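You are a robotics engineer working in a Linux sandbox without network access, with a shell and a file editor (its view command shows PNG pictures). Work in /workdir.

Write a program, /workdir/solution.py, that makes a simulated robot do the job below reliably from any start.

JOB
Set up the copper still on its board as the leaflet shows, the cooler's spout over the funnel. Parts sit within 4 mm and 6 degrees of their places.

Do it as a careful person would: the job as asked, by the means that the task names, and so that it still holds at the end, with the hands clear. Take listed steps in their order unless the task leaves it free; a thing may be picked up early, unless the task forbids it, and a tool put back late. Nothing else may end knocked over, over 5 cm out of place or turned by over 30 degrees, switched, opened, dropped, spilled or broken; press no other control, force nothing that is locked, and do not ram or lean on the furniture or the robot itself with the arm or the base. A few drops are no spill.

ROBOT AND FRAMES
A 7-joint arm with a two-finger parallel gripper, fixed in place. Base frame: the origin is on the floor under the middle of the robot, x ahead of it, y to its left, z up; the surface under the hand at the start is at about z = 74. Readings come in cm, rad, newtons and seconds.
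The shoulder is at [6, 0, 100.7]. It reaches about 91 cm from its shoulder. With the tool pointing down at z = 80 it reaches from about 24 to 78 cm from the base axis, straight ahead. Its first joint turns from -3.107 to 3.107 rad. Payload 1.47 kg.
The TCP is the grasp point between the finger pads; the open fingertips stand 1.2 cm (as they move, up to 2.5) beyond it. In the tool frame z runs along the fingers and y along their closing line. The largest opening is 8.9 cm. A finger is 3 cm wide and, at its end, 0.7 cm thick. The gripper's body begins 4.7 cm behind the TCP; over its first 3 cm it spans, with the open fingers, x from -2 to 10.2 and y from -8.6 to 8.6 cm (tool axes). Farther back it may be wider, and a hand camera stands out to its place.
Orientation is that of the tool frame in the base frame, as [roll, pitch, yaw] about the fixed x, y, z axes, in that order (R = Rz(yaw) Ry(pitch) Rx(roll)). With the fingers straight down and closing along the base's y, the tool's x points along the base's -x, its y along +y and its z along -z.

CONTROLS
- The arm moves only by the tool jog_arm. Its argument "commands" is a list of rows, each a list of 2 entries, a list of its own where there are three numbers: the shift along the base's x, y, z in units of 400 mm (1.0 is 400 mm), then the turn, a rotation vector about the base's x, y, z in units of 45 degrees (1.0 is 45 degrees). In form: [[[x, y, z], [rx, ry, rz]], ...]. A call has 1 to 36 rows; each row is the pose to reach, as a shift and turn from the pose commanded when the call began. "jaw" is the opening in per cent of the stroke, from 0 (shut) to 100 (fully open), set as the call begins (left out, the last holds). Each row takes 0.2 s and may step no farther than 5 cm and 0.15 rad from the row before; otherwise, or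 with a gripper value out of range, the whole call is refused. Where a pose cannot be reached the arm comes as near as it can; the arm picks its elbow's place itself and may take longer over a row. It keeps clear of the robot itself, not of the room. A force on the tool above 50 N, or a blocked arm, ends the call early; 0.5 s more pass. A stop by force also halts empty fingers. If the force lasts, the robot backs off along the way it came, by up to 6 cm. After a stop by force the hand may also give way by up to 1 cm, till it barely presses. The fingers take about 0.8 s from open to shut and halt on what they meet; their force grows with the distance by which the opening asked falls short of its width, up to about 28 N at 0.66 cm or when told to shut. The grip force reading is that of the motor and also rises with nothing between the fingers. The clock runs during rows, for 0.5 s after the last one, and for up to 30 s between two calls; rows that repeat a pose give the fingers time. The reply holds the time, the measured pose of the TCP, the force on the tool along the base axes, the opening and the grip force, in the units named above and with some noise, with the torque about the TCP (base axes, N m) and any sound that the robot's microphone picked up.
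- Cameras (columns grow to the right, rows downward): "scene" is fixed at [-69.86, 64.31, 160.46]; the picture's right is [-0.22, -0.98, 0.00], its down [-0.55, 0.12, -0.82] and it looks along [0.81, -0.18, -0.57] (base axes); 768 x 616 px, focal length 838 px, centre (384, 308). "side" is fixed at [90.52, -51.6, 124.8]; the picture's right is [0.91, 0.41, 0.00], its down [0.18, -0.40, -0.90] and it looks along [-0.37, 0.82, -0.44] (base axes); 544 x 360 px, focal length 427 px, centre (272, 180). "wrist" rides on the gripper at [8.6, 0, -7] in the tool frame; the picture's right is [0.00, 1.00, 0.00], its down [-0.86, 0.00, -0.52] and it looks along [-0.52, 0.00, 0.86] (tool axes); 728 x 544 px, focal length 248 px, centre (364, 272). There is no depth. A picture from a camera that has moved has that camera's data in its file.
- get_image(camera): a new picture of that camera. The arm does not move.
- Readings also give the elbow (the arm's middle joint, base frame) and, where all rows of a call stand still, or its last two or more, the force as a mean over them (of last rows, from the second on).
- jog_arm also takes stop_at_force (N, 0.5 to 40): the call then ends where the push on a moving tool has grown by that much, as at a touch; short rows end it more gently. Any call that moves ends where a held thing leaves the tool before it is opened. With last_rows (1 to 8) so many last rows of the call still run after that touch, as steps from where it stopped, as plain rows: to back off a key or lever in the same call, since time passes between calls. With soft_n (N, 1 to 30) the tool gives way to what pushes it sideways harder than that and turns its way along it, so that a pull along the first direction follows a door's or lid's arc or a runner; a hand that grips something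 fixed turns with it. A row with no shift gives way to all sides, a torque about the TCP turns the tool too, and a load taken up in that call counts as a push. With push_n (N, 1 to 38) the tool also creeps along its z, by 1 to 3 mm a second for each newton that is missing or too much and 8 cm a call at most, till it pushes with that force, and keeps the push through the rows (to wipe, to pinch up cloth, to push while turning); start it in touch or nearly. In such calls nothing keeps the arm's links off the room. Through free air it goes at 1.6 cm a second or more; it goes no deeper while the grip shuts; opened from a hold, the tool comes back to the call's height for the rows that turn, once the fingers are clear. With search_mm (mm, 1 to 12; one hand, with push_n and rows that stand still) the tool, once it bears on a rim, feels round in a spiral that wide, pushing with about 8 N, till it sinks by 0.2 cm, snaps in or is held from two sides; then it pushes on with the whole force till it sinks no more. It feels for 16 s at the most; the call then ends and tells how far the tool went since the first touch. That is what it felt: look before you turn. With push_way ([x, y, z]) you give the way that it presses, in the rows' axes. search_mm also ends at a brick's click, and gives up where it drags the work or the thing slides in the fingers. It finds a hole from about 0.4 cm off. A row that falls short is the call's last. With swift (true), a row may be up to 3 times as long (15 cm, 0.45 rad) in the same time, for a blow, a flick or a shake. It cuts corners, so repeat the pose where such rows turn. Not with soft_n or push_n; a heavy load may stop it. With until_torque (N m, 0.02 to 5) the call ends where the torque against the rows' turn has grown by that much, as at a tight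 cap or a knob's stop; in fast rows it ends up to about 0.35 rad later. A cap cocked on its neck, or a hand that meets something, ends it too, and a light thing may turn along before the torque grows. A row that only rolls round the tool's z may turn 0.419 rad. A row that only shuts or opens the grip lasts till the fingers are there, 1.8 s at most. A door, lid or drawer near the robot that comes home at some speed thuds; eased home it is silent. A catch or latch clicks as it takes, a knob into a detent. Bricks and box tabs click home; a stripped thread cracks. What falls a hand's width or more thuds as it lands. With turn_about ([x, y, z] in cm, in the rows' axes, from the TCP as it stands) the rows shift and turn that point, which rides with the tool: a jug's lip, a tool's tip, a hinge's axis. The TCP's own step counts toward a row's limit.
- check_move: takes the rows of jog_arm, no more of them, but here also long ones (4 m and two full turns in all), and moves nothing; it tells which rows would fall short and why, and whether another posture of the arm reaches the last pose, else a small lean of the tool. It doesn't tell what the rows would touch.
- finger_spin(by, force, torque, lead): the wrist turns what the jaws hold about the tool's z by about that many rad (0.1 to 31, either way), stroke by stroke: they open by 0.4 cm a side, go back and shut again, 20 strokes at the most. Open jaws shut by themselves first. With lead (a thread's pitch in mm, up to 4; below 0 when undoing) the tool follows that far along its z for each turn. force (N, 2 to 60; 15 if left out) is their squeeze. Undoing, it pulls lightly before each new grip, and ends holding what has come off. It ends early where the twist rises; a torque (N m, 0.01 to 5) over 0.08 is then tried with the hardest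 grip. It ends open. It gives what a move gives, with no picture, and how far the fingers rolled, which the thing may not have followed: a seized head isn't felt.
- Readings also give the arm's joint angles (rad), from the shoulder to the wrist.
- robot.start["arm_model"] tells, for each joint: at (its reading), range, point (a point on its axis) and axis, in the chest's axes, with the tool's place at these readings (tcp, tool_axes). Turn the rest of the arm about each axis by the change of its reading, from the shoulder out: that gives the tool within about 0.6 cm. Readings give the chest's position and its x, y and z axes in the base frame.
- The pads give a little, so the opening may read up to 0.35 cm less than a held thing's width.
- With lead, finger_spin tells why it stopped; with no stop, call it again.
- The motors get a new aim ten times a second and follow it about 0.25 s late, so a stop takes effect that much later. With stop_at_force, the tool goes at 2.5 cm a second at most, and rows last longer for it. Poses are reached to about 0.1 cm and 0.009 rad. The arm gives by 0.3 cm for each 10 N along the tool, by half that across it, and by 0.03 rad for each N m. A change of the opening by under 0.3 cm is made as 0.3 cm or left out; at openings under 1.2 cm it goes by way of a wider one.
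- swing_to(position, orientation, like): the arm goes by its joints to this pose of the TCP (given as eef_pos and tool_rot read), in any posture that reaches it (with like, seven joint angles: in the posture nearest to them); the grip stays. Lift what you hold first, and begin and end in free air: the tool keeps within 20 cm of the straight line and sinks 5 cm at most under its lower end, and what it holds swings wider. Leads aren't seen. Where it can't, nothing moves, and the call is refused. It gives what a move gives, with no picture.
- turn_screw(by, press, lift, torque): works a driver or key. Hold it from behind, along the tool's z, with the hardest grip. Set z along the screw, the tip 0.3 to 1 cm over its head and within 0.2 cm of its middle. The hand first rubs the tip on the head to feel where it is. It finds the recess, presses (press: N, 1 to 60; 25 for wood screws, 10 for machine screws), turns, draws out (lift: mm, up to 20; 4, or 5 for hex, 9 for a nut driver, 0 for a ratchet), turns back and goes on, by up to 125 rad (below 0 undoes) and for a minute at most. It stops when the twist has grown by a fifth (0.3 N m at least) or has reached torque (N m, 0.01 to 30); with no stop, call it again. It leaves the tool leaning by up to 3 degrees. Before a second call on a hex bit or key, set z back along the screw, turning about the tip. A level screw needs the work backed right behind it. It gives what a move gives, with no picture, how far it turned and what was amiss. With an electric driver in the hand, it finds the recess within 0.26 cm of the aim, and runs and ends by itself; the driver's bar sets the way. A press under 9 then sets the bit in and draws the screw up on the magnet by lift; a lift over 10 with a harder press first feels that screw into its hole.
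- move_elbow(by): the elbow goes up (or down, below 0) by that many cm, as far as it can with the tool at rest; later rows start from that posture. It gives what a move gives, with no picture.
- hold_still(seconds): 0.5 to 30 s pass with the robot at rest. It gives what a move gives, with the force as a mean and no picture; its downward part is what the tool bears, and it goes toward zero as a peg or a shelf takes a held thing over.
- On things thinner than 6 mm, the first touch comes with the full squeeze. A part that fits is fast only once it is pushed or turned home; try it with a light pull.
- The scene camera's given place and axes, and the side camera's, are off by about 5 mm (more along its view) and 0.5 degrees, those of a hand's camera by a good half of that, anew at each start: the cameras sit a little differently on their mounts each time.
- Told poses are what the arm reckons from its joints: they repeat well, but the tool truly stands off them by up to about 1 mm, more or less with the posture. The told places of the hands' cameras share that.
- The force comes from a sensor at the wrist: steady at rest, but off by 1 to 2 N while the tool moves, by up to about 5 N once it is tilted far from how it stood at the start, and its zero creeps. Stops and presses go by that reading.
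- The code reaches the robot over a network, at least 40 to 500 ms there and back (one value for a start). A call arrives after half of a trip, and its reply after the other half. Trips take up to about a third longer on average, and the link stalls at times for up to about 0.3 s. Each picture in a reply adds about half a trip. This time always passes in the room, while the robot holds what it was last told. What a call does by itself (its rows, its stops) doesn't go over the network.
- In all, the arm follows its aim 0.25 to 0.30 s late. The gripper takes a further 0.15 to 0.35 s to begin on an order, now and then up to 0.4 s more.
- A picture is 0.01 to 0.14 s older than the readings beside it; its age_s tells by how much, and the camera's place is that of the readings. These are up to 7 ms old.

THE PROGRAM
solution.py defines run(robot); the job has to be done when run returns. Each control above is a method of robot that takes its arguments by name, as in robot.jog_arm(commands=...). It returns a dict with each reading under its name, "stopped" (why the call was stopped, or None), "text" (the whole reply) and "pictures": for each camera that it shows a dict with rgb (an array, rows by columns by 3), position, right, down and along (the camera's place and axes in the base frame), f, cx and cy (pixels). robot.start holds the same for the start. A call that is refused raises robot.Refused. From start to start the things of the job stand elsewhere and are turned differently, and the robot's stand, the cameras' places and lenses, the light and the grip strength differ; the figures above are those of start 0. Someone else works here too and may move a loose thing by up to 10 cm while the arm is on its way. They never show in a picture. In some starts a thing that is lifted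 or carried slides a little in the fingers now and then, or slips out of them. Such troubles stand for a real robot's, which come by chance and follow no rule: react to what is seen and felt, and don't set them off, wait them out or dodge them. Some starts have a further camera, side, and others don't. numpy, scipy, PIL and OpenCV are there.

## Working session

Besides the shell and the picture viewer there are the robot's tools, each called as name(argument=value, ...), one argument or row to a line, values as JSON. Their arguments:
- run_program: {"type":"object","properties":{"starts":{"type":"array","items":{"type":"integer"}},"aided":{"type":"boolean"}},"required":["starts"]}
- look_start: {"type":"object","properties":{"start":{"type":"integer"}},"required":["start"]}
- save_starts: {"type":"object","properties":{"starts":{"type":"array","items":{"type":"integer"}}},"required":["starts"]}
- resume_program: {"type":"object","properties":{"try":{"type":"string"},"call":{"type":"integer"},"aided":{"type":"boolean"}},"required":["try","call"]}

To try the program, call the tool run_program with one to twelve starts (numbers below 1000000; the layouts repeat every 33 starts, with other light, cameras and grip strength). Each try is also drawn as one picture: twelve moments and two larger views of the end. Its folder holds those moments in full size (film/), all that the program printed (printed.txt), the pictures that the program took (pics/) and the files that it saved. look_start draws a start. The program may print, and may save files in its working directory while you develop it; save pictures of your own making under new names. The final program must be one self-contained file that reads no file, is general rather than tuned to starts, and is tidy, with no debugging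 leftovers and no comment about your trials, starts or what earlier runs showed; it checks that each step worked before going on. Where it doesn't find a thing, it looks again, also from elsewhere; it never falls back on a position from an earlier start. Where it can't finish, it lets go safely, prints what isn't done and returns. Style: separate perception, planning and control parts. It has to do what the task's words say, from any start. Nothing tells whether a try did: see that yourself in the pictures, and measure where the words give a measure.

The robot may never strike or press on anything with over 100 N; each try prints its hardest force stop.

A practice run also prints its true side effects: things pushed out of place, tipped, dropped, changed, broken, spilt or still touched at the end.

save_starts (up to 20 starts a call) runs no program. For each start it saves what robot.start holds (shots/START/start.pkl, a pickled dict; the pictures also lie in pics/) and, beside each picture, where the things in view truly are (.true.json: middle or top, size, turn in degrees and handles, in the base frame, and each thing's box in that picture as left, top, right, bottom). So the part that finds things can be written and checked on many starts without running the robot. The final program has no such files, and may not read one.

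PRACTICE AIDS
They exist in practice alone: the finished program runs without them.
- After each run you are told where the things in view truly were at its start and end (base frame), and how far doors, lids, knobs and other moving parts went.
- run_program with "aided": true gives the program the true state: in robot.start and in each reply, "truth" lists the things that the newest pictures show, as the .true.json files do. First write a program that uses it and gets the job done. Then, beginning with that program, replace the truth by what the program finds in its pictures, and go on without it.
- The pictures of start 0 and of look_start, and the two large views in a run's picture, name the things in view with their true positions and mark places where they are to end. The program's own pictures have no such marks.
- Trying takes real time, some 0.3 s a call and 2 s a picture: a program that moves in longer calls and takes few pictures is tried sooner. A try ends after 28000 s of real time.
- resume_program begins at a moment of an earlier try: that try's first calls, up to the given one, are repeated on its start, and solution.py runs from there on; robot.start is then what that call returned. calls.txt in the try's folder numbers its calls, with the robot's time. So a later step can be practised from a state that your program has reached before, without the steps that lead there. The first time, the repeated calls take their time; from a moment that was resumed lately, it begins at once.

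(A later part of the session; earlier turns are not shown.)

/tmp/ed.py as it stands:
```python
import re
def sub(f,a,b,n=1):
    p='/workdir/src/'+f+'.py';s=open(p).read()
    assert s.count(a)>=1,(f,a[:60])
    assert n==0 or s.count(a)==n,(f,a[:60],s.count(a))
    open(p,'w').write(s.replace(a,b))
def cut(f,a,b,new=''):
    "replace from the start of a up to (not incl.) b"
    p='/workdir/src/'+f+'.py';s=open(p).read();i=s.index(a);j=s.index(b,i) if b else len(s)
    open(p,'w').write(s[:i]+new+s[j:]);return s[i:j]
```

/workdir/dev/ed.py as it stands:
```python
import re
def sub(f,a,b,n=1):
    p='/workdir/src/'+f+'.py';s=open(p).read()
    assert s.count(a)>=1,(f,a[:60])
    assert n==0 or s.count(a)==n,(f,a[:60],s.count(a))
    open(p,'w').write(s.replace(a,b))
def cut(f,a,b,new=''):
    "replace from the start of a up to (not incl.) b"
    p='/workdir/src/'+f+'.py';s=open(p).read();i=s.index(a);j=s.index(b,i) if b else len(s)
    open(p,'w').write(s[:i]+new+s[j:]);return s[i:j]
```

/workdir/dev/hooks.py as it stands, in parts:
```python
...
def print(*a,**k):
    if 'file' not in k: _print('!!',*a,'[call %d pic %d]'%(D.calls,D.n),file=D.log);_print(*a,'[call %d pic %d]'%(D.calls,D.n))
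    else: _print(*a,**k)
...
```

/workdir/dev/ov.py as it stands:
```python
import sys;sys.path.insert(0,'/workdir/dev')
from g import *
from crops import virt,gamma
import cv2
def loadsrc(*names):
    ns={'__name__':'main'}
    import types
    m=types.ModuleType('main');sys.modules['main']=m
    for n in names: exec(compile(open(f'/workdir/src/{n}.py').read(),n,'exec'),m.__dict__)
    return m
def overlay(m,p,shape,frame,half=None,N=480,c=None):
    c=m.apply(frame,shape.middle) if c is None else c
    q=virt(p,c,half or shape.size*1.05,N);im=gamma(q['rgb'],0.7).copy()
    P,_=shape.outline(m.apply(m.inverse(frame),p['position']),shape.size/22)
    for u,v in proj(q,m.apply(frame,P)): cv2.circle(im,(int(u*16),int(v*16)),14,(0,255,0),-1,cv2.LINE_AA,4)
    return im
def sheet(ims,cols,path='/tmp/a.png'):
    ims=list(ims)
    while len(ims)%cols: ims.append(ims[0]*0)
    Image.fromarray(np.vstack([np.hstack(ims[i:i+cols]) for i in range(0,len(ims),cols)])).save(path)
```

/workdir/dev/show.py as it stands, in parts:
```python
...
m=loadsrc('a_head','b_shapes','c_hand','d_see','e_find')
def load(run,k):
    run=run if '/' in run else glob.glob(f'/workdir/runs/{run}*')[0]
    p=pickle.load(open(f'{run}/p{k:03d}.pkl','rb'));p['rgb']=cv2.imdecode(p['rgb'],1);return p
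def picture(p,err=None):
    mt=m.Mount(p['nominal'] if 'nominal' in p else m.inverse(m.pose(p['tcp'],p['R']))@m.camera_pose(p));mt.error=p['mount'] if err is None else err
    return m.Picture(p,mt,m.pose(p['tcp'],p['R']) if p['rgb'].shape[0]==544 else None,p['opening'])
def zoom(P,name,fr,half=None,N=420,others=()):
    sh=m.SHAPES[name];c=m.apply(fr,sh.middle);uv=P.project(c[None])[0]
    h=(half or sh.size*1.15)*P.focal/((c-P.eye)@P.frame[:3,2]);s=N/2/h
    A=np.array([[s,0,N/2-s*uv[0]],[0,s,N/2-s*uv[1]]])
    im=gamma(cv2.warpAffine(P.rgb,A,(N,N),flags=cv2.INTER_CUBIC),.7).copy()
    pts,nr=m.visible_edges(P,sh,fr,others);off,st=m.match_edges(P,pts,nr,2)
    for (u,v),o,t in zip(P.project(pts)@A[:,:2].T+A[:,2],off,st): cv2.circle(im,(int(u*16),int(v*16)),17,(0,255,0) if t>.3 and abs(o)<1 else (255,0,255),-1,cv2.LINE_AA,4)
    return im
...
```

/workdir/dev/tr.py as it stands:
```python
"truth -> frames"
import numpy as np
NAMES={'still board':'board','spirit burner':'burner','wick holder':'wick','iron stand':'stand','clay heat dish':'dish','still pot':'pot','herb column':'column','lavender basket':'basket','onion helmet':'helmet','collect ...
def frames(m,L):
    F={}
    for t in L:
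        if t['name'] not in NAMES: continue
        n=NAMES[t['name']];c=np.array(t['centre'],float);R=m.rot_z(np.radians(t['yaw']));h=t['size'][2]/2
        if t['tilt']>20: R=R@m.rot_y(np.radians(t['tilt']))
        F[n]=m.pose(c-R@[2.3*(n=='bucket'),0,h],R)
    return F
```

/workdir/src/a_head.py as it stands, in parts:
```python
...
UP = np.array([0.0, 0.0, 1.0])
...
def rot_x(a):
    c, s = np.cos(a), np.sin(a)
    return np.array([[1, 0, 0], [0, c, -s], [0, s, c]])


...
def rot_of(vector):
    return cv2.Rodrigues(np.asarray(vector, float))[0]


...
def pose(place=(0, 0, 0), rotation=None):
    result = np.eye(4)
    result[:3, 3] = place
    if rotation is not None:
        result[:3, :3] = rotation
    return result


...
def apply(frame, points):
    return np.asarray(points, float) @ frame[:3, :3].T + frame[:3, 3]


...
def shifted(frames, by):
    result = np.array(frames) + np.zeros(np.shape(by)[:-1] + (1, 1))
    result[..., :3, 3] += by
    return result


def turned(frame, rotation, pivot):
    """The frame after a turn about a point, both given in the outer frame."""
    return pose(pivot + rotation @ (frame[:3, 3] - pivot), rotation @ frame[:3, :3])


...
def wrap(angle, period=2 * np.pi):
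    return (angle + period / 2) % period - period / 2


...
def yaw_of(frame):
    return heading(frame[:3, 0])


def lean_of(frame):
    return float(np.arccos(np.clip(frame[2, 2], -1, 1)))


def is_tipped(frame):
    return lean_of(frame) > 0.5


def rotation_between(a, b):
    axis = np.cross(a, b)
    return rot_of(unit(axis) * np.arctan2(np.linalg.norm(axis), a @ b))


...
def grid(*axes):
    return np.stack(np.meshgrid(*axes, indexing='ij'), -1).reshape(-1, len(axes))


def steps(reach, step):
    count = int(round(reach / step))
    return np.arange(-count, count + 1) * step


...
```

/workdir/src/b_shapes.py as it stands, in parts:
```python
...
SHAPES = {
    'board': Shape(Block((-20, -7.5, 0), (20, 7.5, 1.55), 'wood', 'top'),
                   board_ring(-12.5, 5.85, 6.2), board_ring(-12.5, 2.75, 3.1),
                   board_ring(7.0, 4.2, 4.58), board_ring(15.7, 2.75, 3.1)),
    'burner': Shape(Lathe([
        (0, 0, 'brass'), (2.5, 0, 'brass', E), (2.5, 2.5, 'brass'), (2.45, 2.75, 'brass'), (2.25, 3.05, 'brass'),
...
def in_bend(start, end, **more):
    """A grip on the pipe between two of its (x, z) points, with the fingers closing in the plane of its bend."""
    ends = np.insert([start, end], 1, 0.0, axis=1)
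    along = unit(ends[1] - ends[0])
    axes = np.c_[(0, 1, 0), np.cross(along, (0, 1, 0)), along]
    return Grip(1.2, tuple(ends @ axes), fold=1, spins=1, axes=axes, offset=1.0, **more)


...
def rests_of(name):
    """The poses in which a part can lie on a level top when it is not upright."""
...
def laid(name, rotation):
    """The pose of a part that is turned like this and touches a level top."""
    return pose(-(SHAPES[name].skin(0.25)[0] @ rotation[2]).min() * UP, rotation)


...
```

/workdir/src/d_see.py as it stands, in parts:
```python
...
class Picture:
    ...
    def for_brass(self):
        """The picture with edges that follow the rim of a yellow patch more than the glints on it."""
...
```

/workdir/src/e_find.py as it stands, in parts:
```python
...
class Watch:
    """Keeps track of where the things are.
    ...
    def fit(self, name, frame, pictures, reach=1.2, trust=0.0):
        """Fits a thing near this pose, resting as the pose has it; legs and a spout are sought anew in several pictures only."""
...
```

```bash
cd /workdir; grep -v "swing_to\|^ \[pic\|at_seat" runs/025_start157/log.txt | cut -c1-175 | sed -n 8,105p
```

```text
!! Setback: test topple. [call 10 pic 1]
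  _sight pipe sc 0.70 sup 0.55 n 454  err [-0.14 -0.08  0.1 ] lean 95.6/96 dyaw 0.4 at [48.05 41.45 75.75] 5s
  _sight pipe sc 0.70 sup 0.49 n 443  err [-0.16  0.06  0.11] lean 95.5/96 dyaw -0.2 at [48.06 41.63 75.75] 6s
  planned 19s
== pipe ASIDE call 31 94s tilt 77 [ 0.62 64.48 77.31  0.41  0.08 -0.88] [ 0.74 78.   84.47  1.82 -1.31  0.31] q3 -0.0
!! aside pipe [call 31 pic 7]
  call 32 jog_arm {'jaw': 23.6} -> [56.12 32.53 81.73] F [ 2.3 -1.8 -1. ] open 2.08 0.0  q [-0.43  0.83  0.78  2.18 -0.85 -0.27 -0.11]
  follow pipe sc 0.77 sup 0.57 n 126 moved [0.14 0.12 0.1 ] 2.6deg err [-0.09  0.13  0.11] lean 96.5/96 dyaw -0.9
  call 34 jog_arm {'stop_at_force': 4.0} -> [58.89 37.51 76.92] F [ 2.6 -2.2  0.5] open 2.08 0.1 
  call 36 jog_arm {'jaw': 0.0} -> [58.88 37.5  76.92] F [ 2.4 -1.8 -0.5] open 1.25 21.4  q [-0.21  1.    0.69  1.95 -0.79 -0.23 -0.13]
!! Setback: there is no free way for the pipe. [call 37 pic 8]
  call 38 jog_arm {'jaw': 0.0} -> [58.89 37.48 79.93] F [ 3.1 -1.6 -2. ] open 1.25 20.5  q [-0.27  0.95  0.76  1.98 -0.79 -0.18 -0.11]
  in_hand pipe sc 0.54 sup 0.54 n 54 moved [ 0.12 -0.09  0.1 ] 0.5deg err [ 0.07 -0.13  0.42] lean 96.7/95 dyaw 0.6
  call 41 jog_arm {'stop_at_force': 3.0} -> [58.53 37.4  76.93] F [ 3.  -1.9 -0.3] open 1.25 21.1 stopped in row 22: the force on the tool changed by as much 
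  touch short -0.05 [-0.07  0.04 -0.05]
  call 42 jog_arm {'jaw': 23.6} -> [58.63 37.37 76.91] F [ 2.8 -1.8 -0.5] open 2.08 0.0  q [-0.19  0.98  0.66  1.97 -0.77 -0.25 -0.12]
  PLACED pipe misfit 0.69 [ 27.37 -15.11 -19.6 ] TRUE [ 35.22 -15.68 -20.01] 96
== pipe call 54 170s tilt 38 [ 0.71 49.51 77.48  1.58  0.01 -1.04] [ 1.15 59.77 99.82 -2.69  0.01  0.66] q3 0.1
  call 55 jog_arm {'jaw': 40.5} -> [47.71 27.53 81.01] F [ 4.1 -3.3 -2.2] open 3.56 0.1  q [-0.1   0.76  0.39  1.72  0.65  1.33 -2.39]
  follow pipe sc 0.80 sup 0.59 n 203 moved [0.22 0.07 0.08] 2.2deg err [0.5  0.22 0.21] lean 98.7/96 dyaw 1.8
!! Setback: the pipe is not where it was. [call 56 pic 14]
  _sight pipe sc 0.62 sup 0.48 n 409  err [-0.1   0.37  0.13] lean 97.3/96 dyaw 3.2 at [47.67 41.86 75.94] 45s
  _sight pipe sc 0.62 sup 0.54 n 510  err [-0.34  0.47  0.07] lean 94.3/96 dyaw -0.3 at [47.67 42.22 75.6 ] 37s
== pipe call 69 320s tilt 38 [ 0.71 49.32 77.05  1.6  -0.06 -0.98] [  1.15  59.44 100.29  -2.69   0.01   0.66] q3 -0.2
  call 70 jog_arm {'jaw': 40.5} -> [47.12 27.72 80.87] F [ 3.8 -2.7 -1.8] open 3.56 0.0  q [ 0.48  0.68 -0.3   1.77  1.    1.5  -2.64]
  follow pipe sc 0.82 sup 0.61 n 203 moved [ 0.37 -0.59 -0.  ] 1.4deg err [ 0.06 -0.1   0.05] lean 94.5/96 dyaw 0.2
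!! Setback: the pipe is not where it was. [call 71 pic 21]
  _sight pipe sc 0.65 sup 0.53 n 409  err [-0.28  0.42  0.25] lean 97.4/96 dyaw -1.1 at [47.84 42.23 76.08] 36s
  _sight pipe sc 0.67 sup 0.58 n 511  err [-0.4   0.35  0.07] lean 96.2/96 dyaw -0.3 at [47.61 42.09 75.78] 37s
== pipe ASIDE call 85 489s tilt 77 [ 0.62 64.2  77.21  0.38  0.09 -0.88] [ 0.74 78.   84.47  1.82 -1.31  0.31] q3 -0.3
!! aside pipe [call 85 pic 27]
  call 86 jog_arm {'jaw': 23.6} -> [55.61 32.72 81.66] F [ 3.1 -1.8 -0.6] open 2.08 0.0  q [-0.42  0.82  0.8   2.22 -0.72 -0.29 -0.22]
  follow pipe sc 0.76 sup 0.57 n 130 moved [ 0.35 -0.36  0.07] 1.3deg err [-0.13 -0.07  0.07] lean 96.9/96 dyaw -1.4
!! Setback: the pipe is not where it was. [call 87 pic 28]
  _sight pipe sc 0.71 sup 0.61 n 183  err [ 0.08 -0.11  0.05] lean 92.2/96 dyaw 0.1 at [48.07 41.64 75.37] 4s
  _sight pipe sc 0.67 sup 0.50 n 472  err [-0.1   0.38  0.12] lean 95.5/96 dyaw 3.3 at [47.66 41.89 75.76] 33s
  planned 29s
== pipe call 105 666s tilt 38 [ 0.7  49.41 77.05  1.68 -0.05 -1.  ] [  1.15  59.52 100.18  -2.69   0.01   0.66] q3 -0.0
  call 106 jog_arm {'jaw': 40.5} -> [47.96 27.39 93.88] F [ 4.  -3.3 -1.6] open 3.56 0.1  q [ 0.79  0.62 -0.78  1.63  1.09  1.89 -2.55]
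  call 107 jog_arm {'jaw': 40.5} -> [47.96 27.39 80.89] F [ 4.1 -3.4 -2. ] open 3.56 0.0  q [ 0.73  0.86 -0.68  1.64  1.17  1.77 -2.73]
  follow pipe sc 0.48 sup 0.35 n 224 moved [-0.03  0.02 -0.01] 2.3deg err [-0.2   0.33  0.09] lean 95.8/96 dyaw 2.1
  call 109 jog_arm {'stop_at_force': 4.0} -> [43.63 31.76 76.73] F [ 3.  -3.9  0.8] open 3.6 0.4 
  call 110 jog_arm {'jaw': 0.0} -> [43.6  31.77 76.68] F [ 3.8 -3.1  0.4] open 1.25 20.6  q [ 0.85  0.84 -0.64  1.81  1.28  1.62 -2.8 ]
  call 113 jog_arm {} -> [ 30.94  49.31 101.15] F [ 2.  -2.  -1.2] open 1.25 20.9  q [ 2.13  0.23 -1.27  1.91  0.77  1.06  1.68] heard: thud, thud
  in_hand pipe sc 0.30 sup 0.30 n 20 moved [ 0.02 -0.18 -0.09] 1.1deg err [-2.5  -6.89  1.34] lean 1.0/13 dyaw 41.6
!! Setback: the pipe does not hang as it should. [call 116 pic 34]
  call 117 jog_arm {'jaw': 0.0} -> [ 30.36  54.28 103.28] F [ 2.7 -2.3 -1.4] open 1.25 21.3  q [ 2.34  0.13 -1.29  2.02  0.77  0.61  2.1 ]
  in_hand pipe sc 0.18 sup 0.18 n 22 moved [ 0.06 -0.02 -0.03] 0.4deg err [-7.12  3.09  1.64] lean 0.3/14 dyaw 44.7
  call 128 jog_arm {'stop_at_force': 3.0} -> [63.58 37.67 80.15] F [0.4 1.1 1.7] open 1.25 20.8 stopped in row 12: the force on the tool changed by as much 
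  call 129 jog_arm {'stop_at_force': 3.0} -> [63.61 37.66 80.15] F [0.8 1.  2.1] open 1.25 21.2 stopped in row 4: the force on the tool changed by as much a
  touch short 1.28 [-0.01  0.02  1.28]
!! jam pipe 1.28 [call 129 pic 35]
  in_hand pipe sc 0.24 sup 0.24 n 29 moved [ 0.42 -0.01 -0.27] 3.0deg err [-6.72  3.35  1.62] lean 2.8/15 dyaw 43.4
  call 132 jog_arm {'stop_at_force': 3.0} -> [63.6  37.71 80.14] F [0.5 1.4 1.6] open 1.25 20.8 stopped in row 11: the force on the tool changed by as much 
  call 133 jog_arm {'stop_at_force': 3.0} -> [63.63 37.6  80.16] F [0.3 1.3 2.1] open 1.25 21.2 stopped in row 4: the force on the tool changed by as much a
  touch short 1.29 [ 0.01 -0.04  1.29]
!! jam pipe 1.29 [call 133 pic 36]
  call 135 jog_arm {'stop_at_force': 3.0} -> [63.92 37.79 80.08] F [-0.1  0.6  1.7] open 1.25 21.0 stopped in row 7: the force on the tool changed by as much a
  call 136 jog_arm {'stop_at_force': 3.0} -> [63.83 37.81 80.07] F [0.2 1.  2.1] open 1.25 20.6 stopped in row 3: the force on the tool changed by as much a
  touch short 1.20 [0.02 0.06 1.2 ]
!! jam pipe 1.20 [call 136 pic 36]
  call 138 jog_arm {'stop_at_force': 3.0} -> [63.52 37.84 80.16] F [0.4 1.7 1.8] open 1.25 21.0 stopped in row 6: the force on the tool changed by as much a
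  call 139 jog_arm {'stop_at_force': 3.0} -> [63.55 37.79 80.18] F [0.2 1.  2.1] open 1.25 21.0 stopped in row 4: the force on the tool changed by as much a
  touch short 1.31 [-0.07 -0.07  1.31]
!! jam pipe 1.31 [call 139 pic 36]
  call 141 jog_arm {'stop_at_force': 3.0} -> [63.42 37.76 80.16] F [-0.2  1.4  1.9] open 1.25 20.6 stopped in row 7: the force on the tool changed by as much a
  call 142 jog_arm {'stop_at_force': 3.0} -> [63.41 37.74 80.15] F [-0.1  1.3  2.4] open 1.25 21.2 stopped in row 4: the force on the tool changed by as much a
  touch short 1.28 [-0.02 -0.01  1.28]
!! jam pipe 1.28 [call 142 pic 36]
  call 144 jog_arm {'stop_at_force': 3.0} -> [63.49 37.55 80.16] F [-0.5  1.2  1.9] open 1.25 21.0 stopped in row 6: the force on the tool changed by as much a
  call 145 jog_arm {'stop_at_force': 3.0} -> [63.47 37.53 80.16] F [-0.3  1.2  2.2] open 1.25 20.7 stopped in row 4: the force on the tool changed by as much a
  touch short 1.29 [ 0.04 -0.    1.29]
!! jam pipe 1.29 [call 145 pic 36]
  call 147 jog_arm {'stop_at_force': 3.0} -> [63.68 37.43 80.14] F [0.1 1.3 1.6] open 1.25 21.1 stopped in row 7: the force on the tool changed by as much a
  call 148 jog_arm {'stop_at_force': 3.0} -> [63.63 37.44 80.18] F [0.7 1.1 2.2] open 1.25 20.9 stopped in row 3: the force on the tool changed by as much a
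  touch short 1.31 [0.01 0.02 1.31]
!! jam pipe 1.31 [call 148 pic 36]
  call 150 jog_arm {'stop_at_force': 3.0} -> [63.82 37.56 80.09] F [0.5 1.2 2.1] open 1.25 20.8 stopped in row 7: the force on the tool changed by as much a
  call 151 jog_arm {'stop_at_force': 3.0} -> [63.78 37.59 80.13] F [0.8 1.2 2.3] open 1.25 20.7 stopped in row 3: the force on the tool changed by as much a
  touch short 1.26 [-0.03  0.06  1.26]
!! jam pipe 1.26 [call 151 pic 36]
  in_hand pipe sc 0.23 sup 0.23 n 22 moved [ 0.08 -0.04 -0.05] 0.5deg err [-7.04  3.06  1.76] lean 0.4/15 dyaw 44.1
  call 154 jog_arm {'stop_at_force': 3.0} -> [63.68 37.59 80.12] F [0.3 1.5 1.9] open 1.25 20.4 stopped in row 11: the force on the tool changed by as much 
  call 155 jog_arm {'stop_at_force': 3.0} -> [63.63 37.57 80.15] F [0.6 1.4 2.8] open 1.25 20.3 stopped in row 4: the force on the tool changed by as much a
  touch short 1.28 [ 0.01 -0.07  1.28]
!! jam pipe 1.28 [call 155 pic 37]
  call 157 jog_arm {'stop_at_force': 3.0} -> [64.01 37.82 80.07] F [-0.2  0.9  2. ] open 1.25 20.9 stopped in row 8: the force on the tool changed by as much a
  call 158 jog_arm {'stop_at_force': 3.0} -> [64.03 37.82 80.07] F [0.4 1.1 2.1] open 1.25 21.0 stopped in row 4: the force on the tool changed by as much a
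  touch short 1.20 [ 0.04 -0.03  1.2 ]
!! jam pipe 1.20 [call 158 pic 37]
  call 160 jog_arm {'stop_at_force': 3.0} -> [63.65 38.15 80.16] F [-0.2  0.8  2. ] open 1.25 20.7 stopped in row 7: the force on the tool changed by as much a
  call 161 jog_arm {'stop_at_force': 3.0} -> [63.68 38.04 80.15] F [0.2 1.1 1.9] open 1.25 21.0 stopped in row 4: the force on the tool changed by as much a
  touch short 1.28 [ 0.06 -0.02  1.28]
!! jam pipe 1.28 [call 161 pic 37]
  call 163 jog_arm {'stop_at_force': 3.0} -> [63.3  37.9  80.15] F [-0.3  1.1  2.2] open 1.25 20.7 stopped in row 7: the force on the tool changed by as much a
  call 164 jog_arm {'stop_at_force': 3.0} -> [63.27 37.91 80.15] F [-0.1  1.   2.1] open 1.25 20.9 stopped in row 4: the force on the tool changed by as much a
  touch short 1.28 [0.01 0.06 1.28]
!! jam pipe 1.28 [call 164 pic 37]
```

View /workdir/runs/025_start157/film.png

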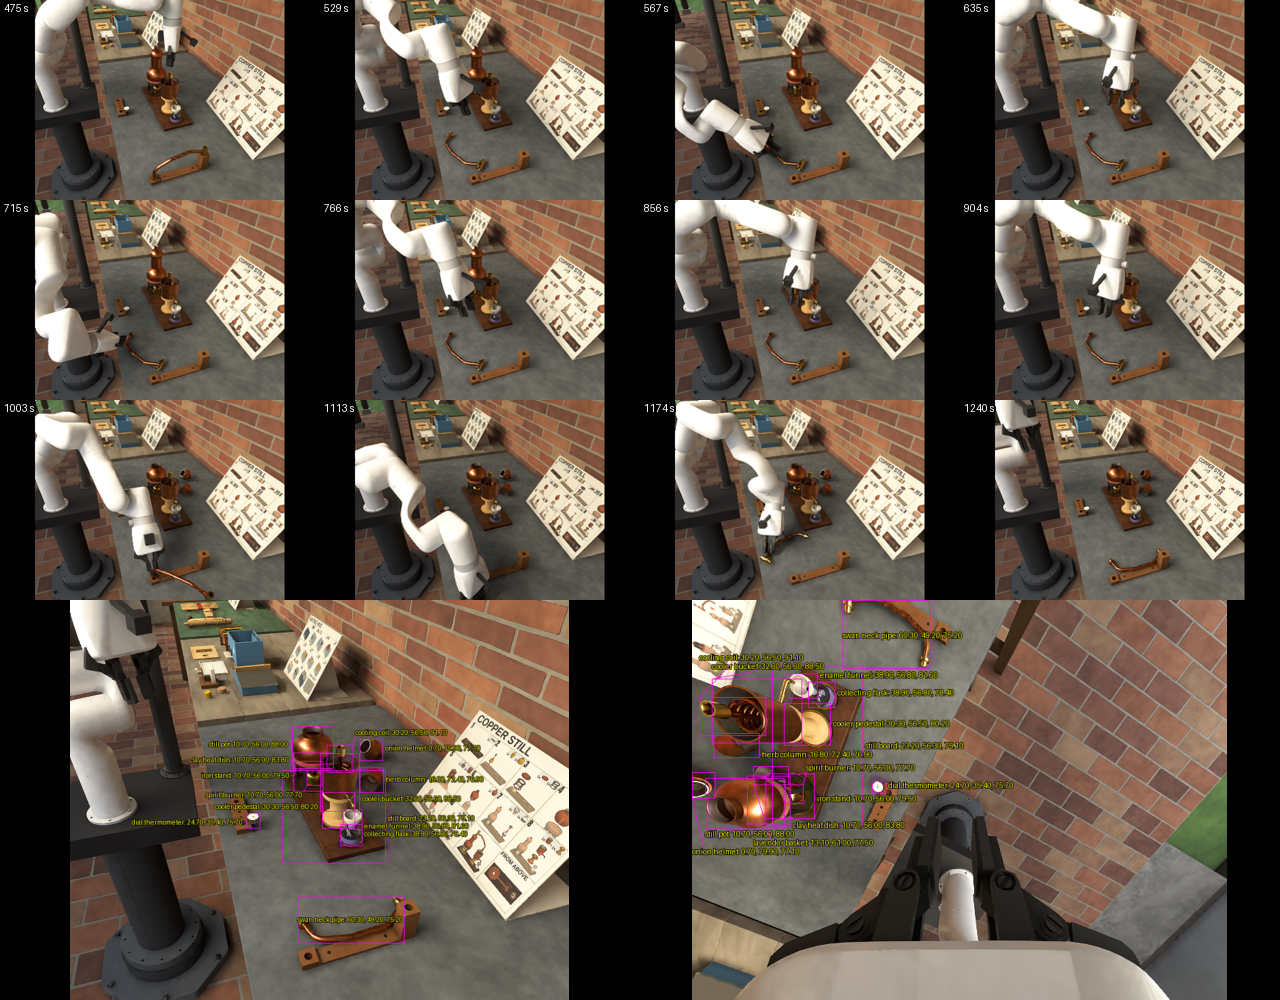

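```bash
cd /workdir/dev
OMP_NUM_THREADS=1 python3 - <<'EOF'
from show import *
ims=[]
for run,k,k2 in (('025_',5,7),('025_',6,7),('025_',13,14),('024_',4,5)):
    p=load(run,k);P=picture(p);fr=load(run,k2)['things'].get('pipe',p['things'].get('pipe'))
    ims.append(zoom(P,'pipe',fr,11.5,N=760))
sheet(ims,2)
EOF
```

```text
(no output)
```

View /tmp/a.png

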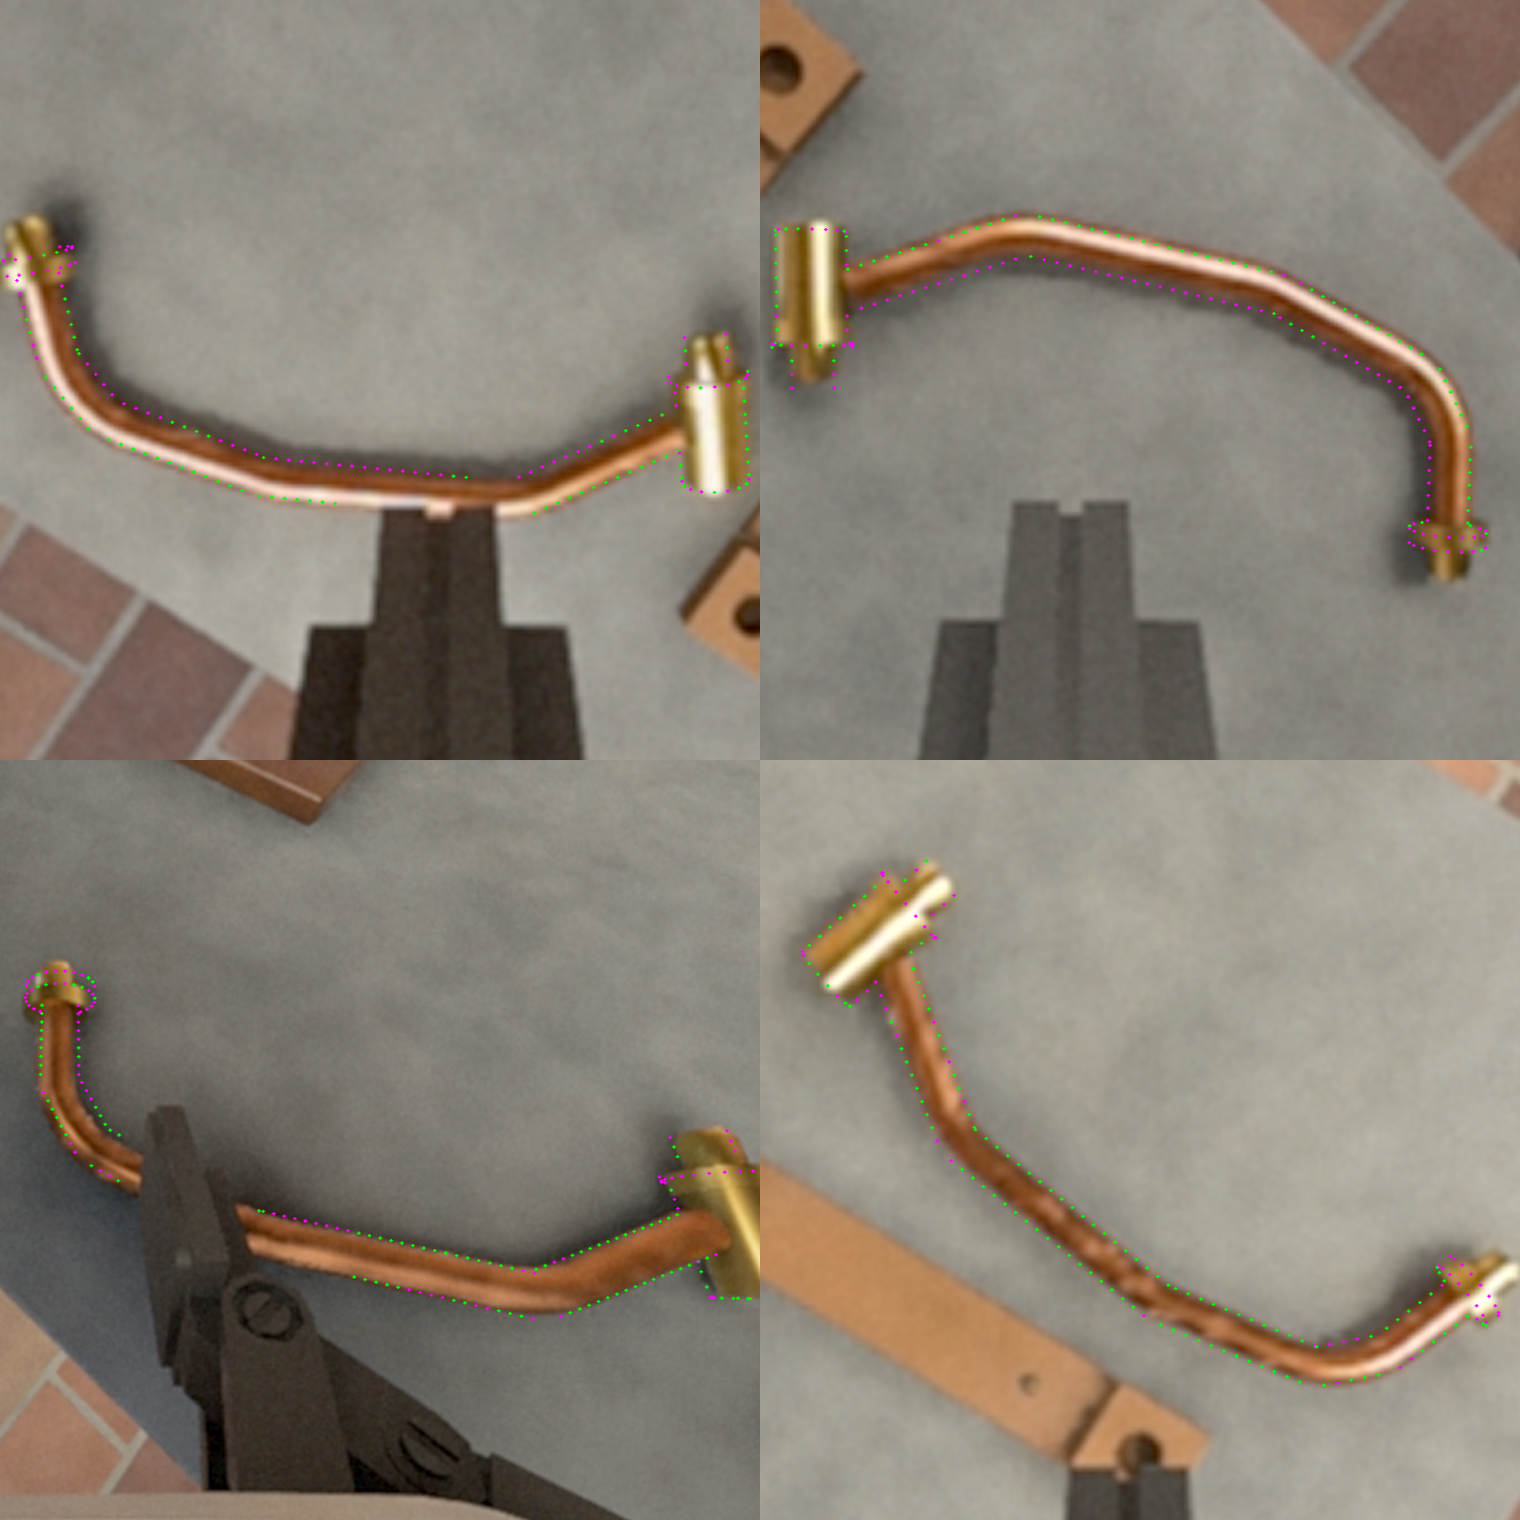

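```bash
cd /workdir/dev; cat > /tmp/e5.py <<'EOF'
import sys;sys.path.insert(0,'/workdir/dev')
from ed import sub,cut
sub('b_shapes','''         spares=(in_bend((1.4, 9.53), (-2.6, 10.4), deeper=0.3), in_bend((9.75, 2.2), (9.73, 4.5)),
                 in_bend((8.0, 6.83), (4.9, 8.54), deeper=0.3), in_bend((-7.4, 9.3), (-4.2, 10.37), deeper=0.3))),''',
'''         spares=(in_bend((1.4, 9.53), (-2.6, 10.4)), in_bend((-7.4, 9.3), (-4.2, 10.37)), in_bend((8.0, 6.83), (4.9, 8.54)))),''')
sub('b_shapes','def in_bend(start, end, **more):','def in_bend(start, end):')
sub('b_shapes','axes=axes, offset=1.0, **more)','axes=axes, offset=1.0, deeper=0.3)')
sub('b_shapes','''    return [pose(heights[index] * UP, rot_x(leans[index])) for index in found]
''','''    nearby = np.array([rot_of([x, y, 0]) for x, y in grid(*[steps(0.14 * (name == 'pipe'), 0.01)] * 2)])
    options = [nearby @ rot_x(leans[index]) for index in found]
    return [laid(name, min(near, key=lambda turn: ((points.mean(0) - points) @ turn[2]).max())) for near in options]
''')
EOF
python3 /tmp/e5.py; cat > t20.py <<'EOF'
from show import *
np.set_printoptions(suppress=True,precision=2,linewidth=200)
print([ (np.degrees(m.lean_of(r)),r[2]) for r in m.rests_of('pipe')])
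bv=m.best_views
def bv2(pictures,shape,frame,count=4):
    r=bv(pictures,shape,frame,count);return [p.for_brass() for p in r] if m.is_tipped(frame) else r
rng=np.random.default_rng(0)
for run,name,sets,ref in (('025_','pipe',[(1,2,3),(4,5,6),(8,9,10),(13,),(14,15,16),(17,18,19),(20,),(21,22,23),(27,),(33,)],7),('024_','pipe',[(1,2,3),(4,5,6),(4,)],5),('023_start168','helmet',[(31,32,33),(34,35,36),(35,),(36,)],35)):
    W=load(run,ref)['things'];f0=W[name]
    if name=='pipe':
        r=min(m.rests_of(name),key=lambda r:-r[2,1]*f0[2,1]);R=m.rotation_between(f0[:3,:3]@r[2,:3],m.UP);c=m.apply(f0,m.SHAPES[name].middle);f0=m.turned(f0,R,c);f0[2,3]=74+r[2,3]
    for ks in sets:
        ps=[load(run,k) for k in ks];P=[picture(p) for p in ps];t=[t for p in ps for t in p['truth'] if tr.NAMES.get(t['name'])==name][-1];o=''
        for fn in (bv,bv2):
            m.best_views=fn;w=m.Watch.__new__(m.Watch);w.things=dict(W)
            s=w.fit(name,m.shifted(f0,[.2,-.2,0]),P);o+=' | sup %.2f %s lean %.1f dyaw %.1f'%(s.support,m.apply(s.frame,[0,0,t['size'][2]/2])-t['centre'],np.degrees(m.lean_of(s.frame)),np.degrees(m.wrap(m.yaw_of(s.frame)-np.radians(t['yaw']))))
        print(run,ks,o)
EOF
OMP_NUM_THREADS=1 python3 t20.py
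```

```text
[(np.float64(96.00802341605508), array([-0.04, -0.99, -0.1 ,  1.7 ])), (np.float64(96.00802341605508), array([-0.04,  0.99, -0.1 ,  1.7 ]))]
025_ (1, 2, 3)  | sup 0.53 [-0.14 -0.06  0.01] lean 99.3 dyaw 0.5 | sup 0.73 [ 0.06 -0.03  0.06] lean 101.5 dyaw -0.1
025_ (4, 5, 6)  | sup 0.53 [-0.12 -0.1   0.03] lean 100.0 dyaw 0.6 | sup 0.70 [ 0.02 -0.02  0.05] lean 100.2 dyaw -0.2
025_ (8, 9, 10)  | sup 0.49 [-0.16  0.01 -0.02] lean 97.2 dyaw -1.2 | sup 0.55 [ 0.09 -0.1   0.01] lean 97.6 dyaw -0.1
025_ (13,)  | sup 0.56 [-0.01 -0.09 -0.  ] lean 94.6 dyaw -0.3 | sup 0.56 [ 0.08 -0.06  0.04] lean 95.7 dyaw 0.5
025_ (14, 15, 16)  | sup 0.51 [-0.   -0.18 -0.08] lean 97.4 dyaw 0.4 | sup 0.63 [ 0.07 -0.08  0.06] lean 98.7 dyaw -0.4
025_ (17, 18, 19)  | sup 0.55 [ 0.03 -0.18 -0.05] lean 99.0 dyaw 0.0 | sup 0.69 [ 0.08 -0.1   0.04] lean 100.3 dyaw -0.4
025_ (20,)  | sup 0.62 [ 0.05 -0.09  0.  ] lean 94.6 dyaw 0.1 | sup 0.64 [ 0.06 -0.06  0.01] lean 94.8 dyaw 0.2
025_ (21, 22, 23)  | sup 0.52 [-0.05 -0.19 -0.04] lean 97.4 dyaw 0.8 | sup 0.67 [ 0.09 -0.12  0.05] lean 99.6 dyaw -0.5
025_ (27,)  | sup 0.58 [0.11 0.04 0.01] lean 96.4 dyaw -0.5 | sup 0.67 [ 0.01 -0.13  0.01] lean 95.8 dyaw -0.5
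025_ (33,)  | sup 0.00 [ 28.94 -25.84 -27.89] lean 96.0 dyaw -98.3 | sup 0.00 [ 28.94 -25.84 -27.89] lean 96.0 dyaw -98.3
024_ (1, 2, 3)  | sup 0.65 [ 0.02 -0.02 -0.04] lean 96.3 dyaw 0.7 | sup 0.71 [ 0.03  0.11 -0.07] lean 95.2 dyaw 0.3
024_ (4, 5, 6)  | sup 0.67 [-0.01 -0.06 -0.02] lean 97.1 dyaw 0.7 | sup 0.73 [ 0.01  0.04 -0.05] lean 96.6 dyaw 0.3
024_ (4,)  | sup 0.69 [0.03 0.15 0.  ] lean 99.3 dyaw 0.1 | sup 0.76 [ 0.03  0.03 -0.03] lean 98.4 dyaw 0.2
023_start168 (31, 32, 33)  | sup 0.65 [ 0.02 -0.   -0.12] lean 122.0 dyaw -15.8 | sup 0.67 [ 0.05  0.03 -0.1 ] lean 125.6 dyaw -15.8
023_start168 (34, 35, 36)  | sup 0.62 [ 0.06  0.02 -0.14] lean 122.6 dyaw -15.1 | sup 0.57 [ 0.1  -0.   -0.17] lean 123.0 dyaw -14.7
023_start168 (35,)  | sup 0.78 [ 0.09  0.01 -0.13] lean 123.2 dyaw -14.9 | sup 0.78 [ 0.13 -0.   -0.13] lean 123.4 dyaw -14.7
023_start168 (36,)  | sup 0.67 [-0.07  0.16 -0.13] lean 123.6 dyaw -15.3 | sup 0.63 [-0.02  0.17 -0.13] lean 123.7 dyaw -15.9
```

```bash
cd /workdir; ls; wc -l src/*; cat build.sh; cat dev/cfg.py
```

```text
build.sh
dev
pics
runs
shots
solution.py
src
start0
   362 src/a_head.py
   280 src/b_shapes.py
   144 src/c_hand.py
   367 src/d_see.py
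   368 src/e_find.py
   484 src/f_plan.py
   519 src/g_control.py
  2524 total
#!/bin/bash
# usage: build.sh [extra dev files...]
cd /workdir; cat src/[a-z]_*.py "$@" > solution.py; python3 -m py_compile solution.py && rm -rf __pycache__
RESUME=('021_start157',60);TOPPLE=1;QUICK=2;STOP_AFTER='pipe'
```

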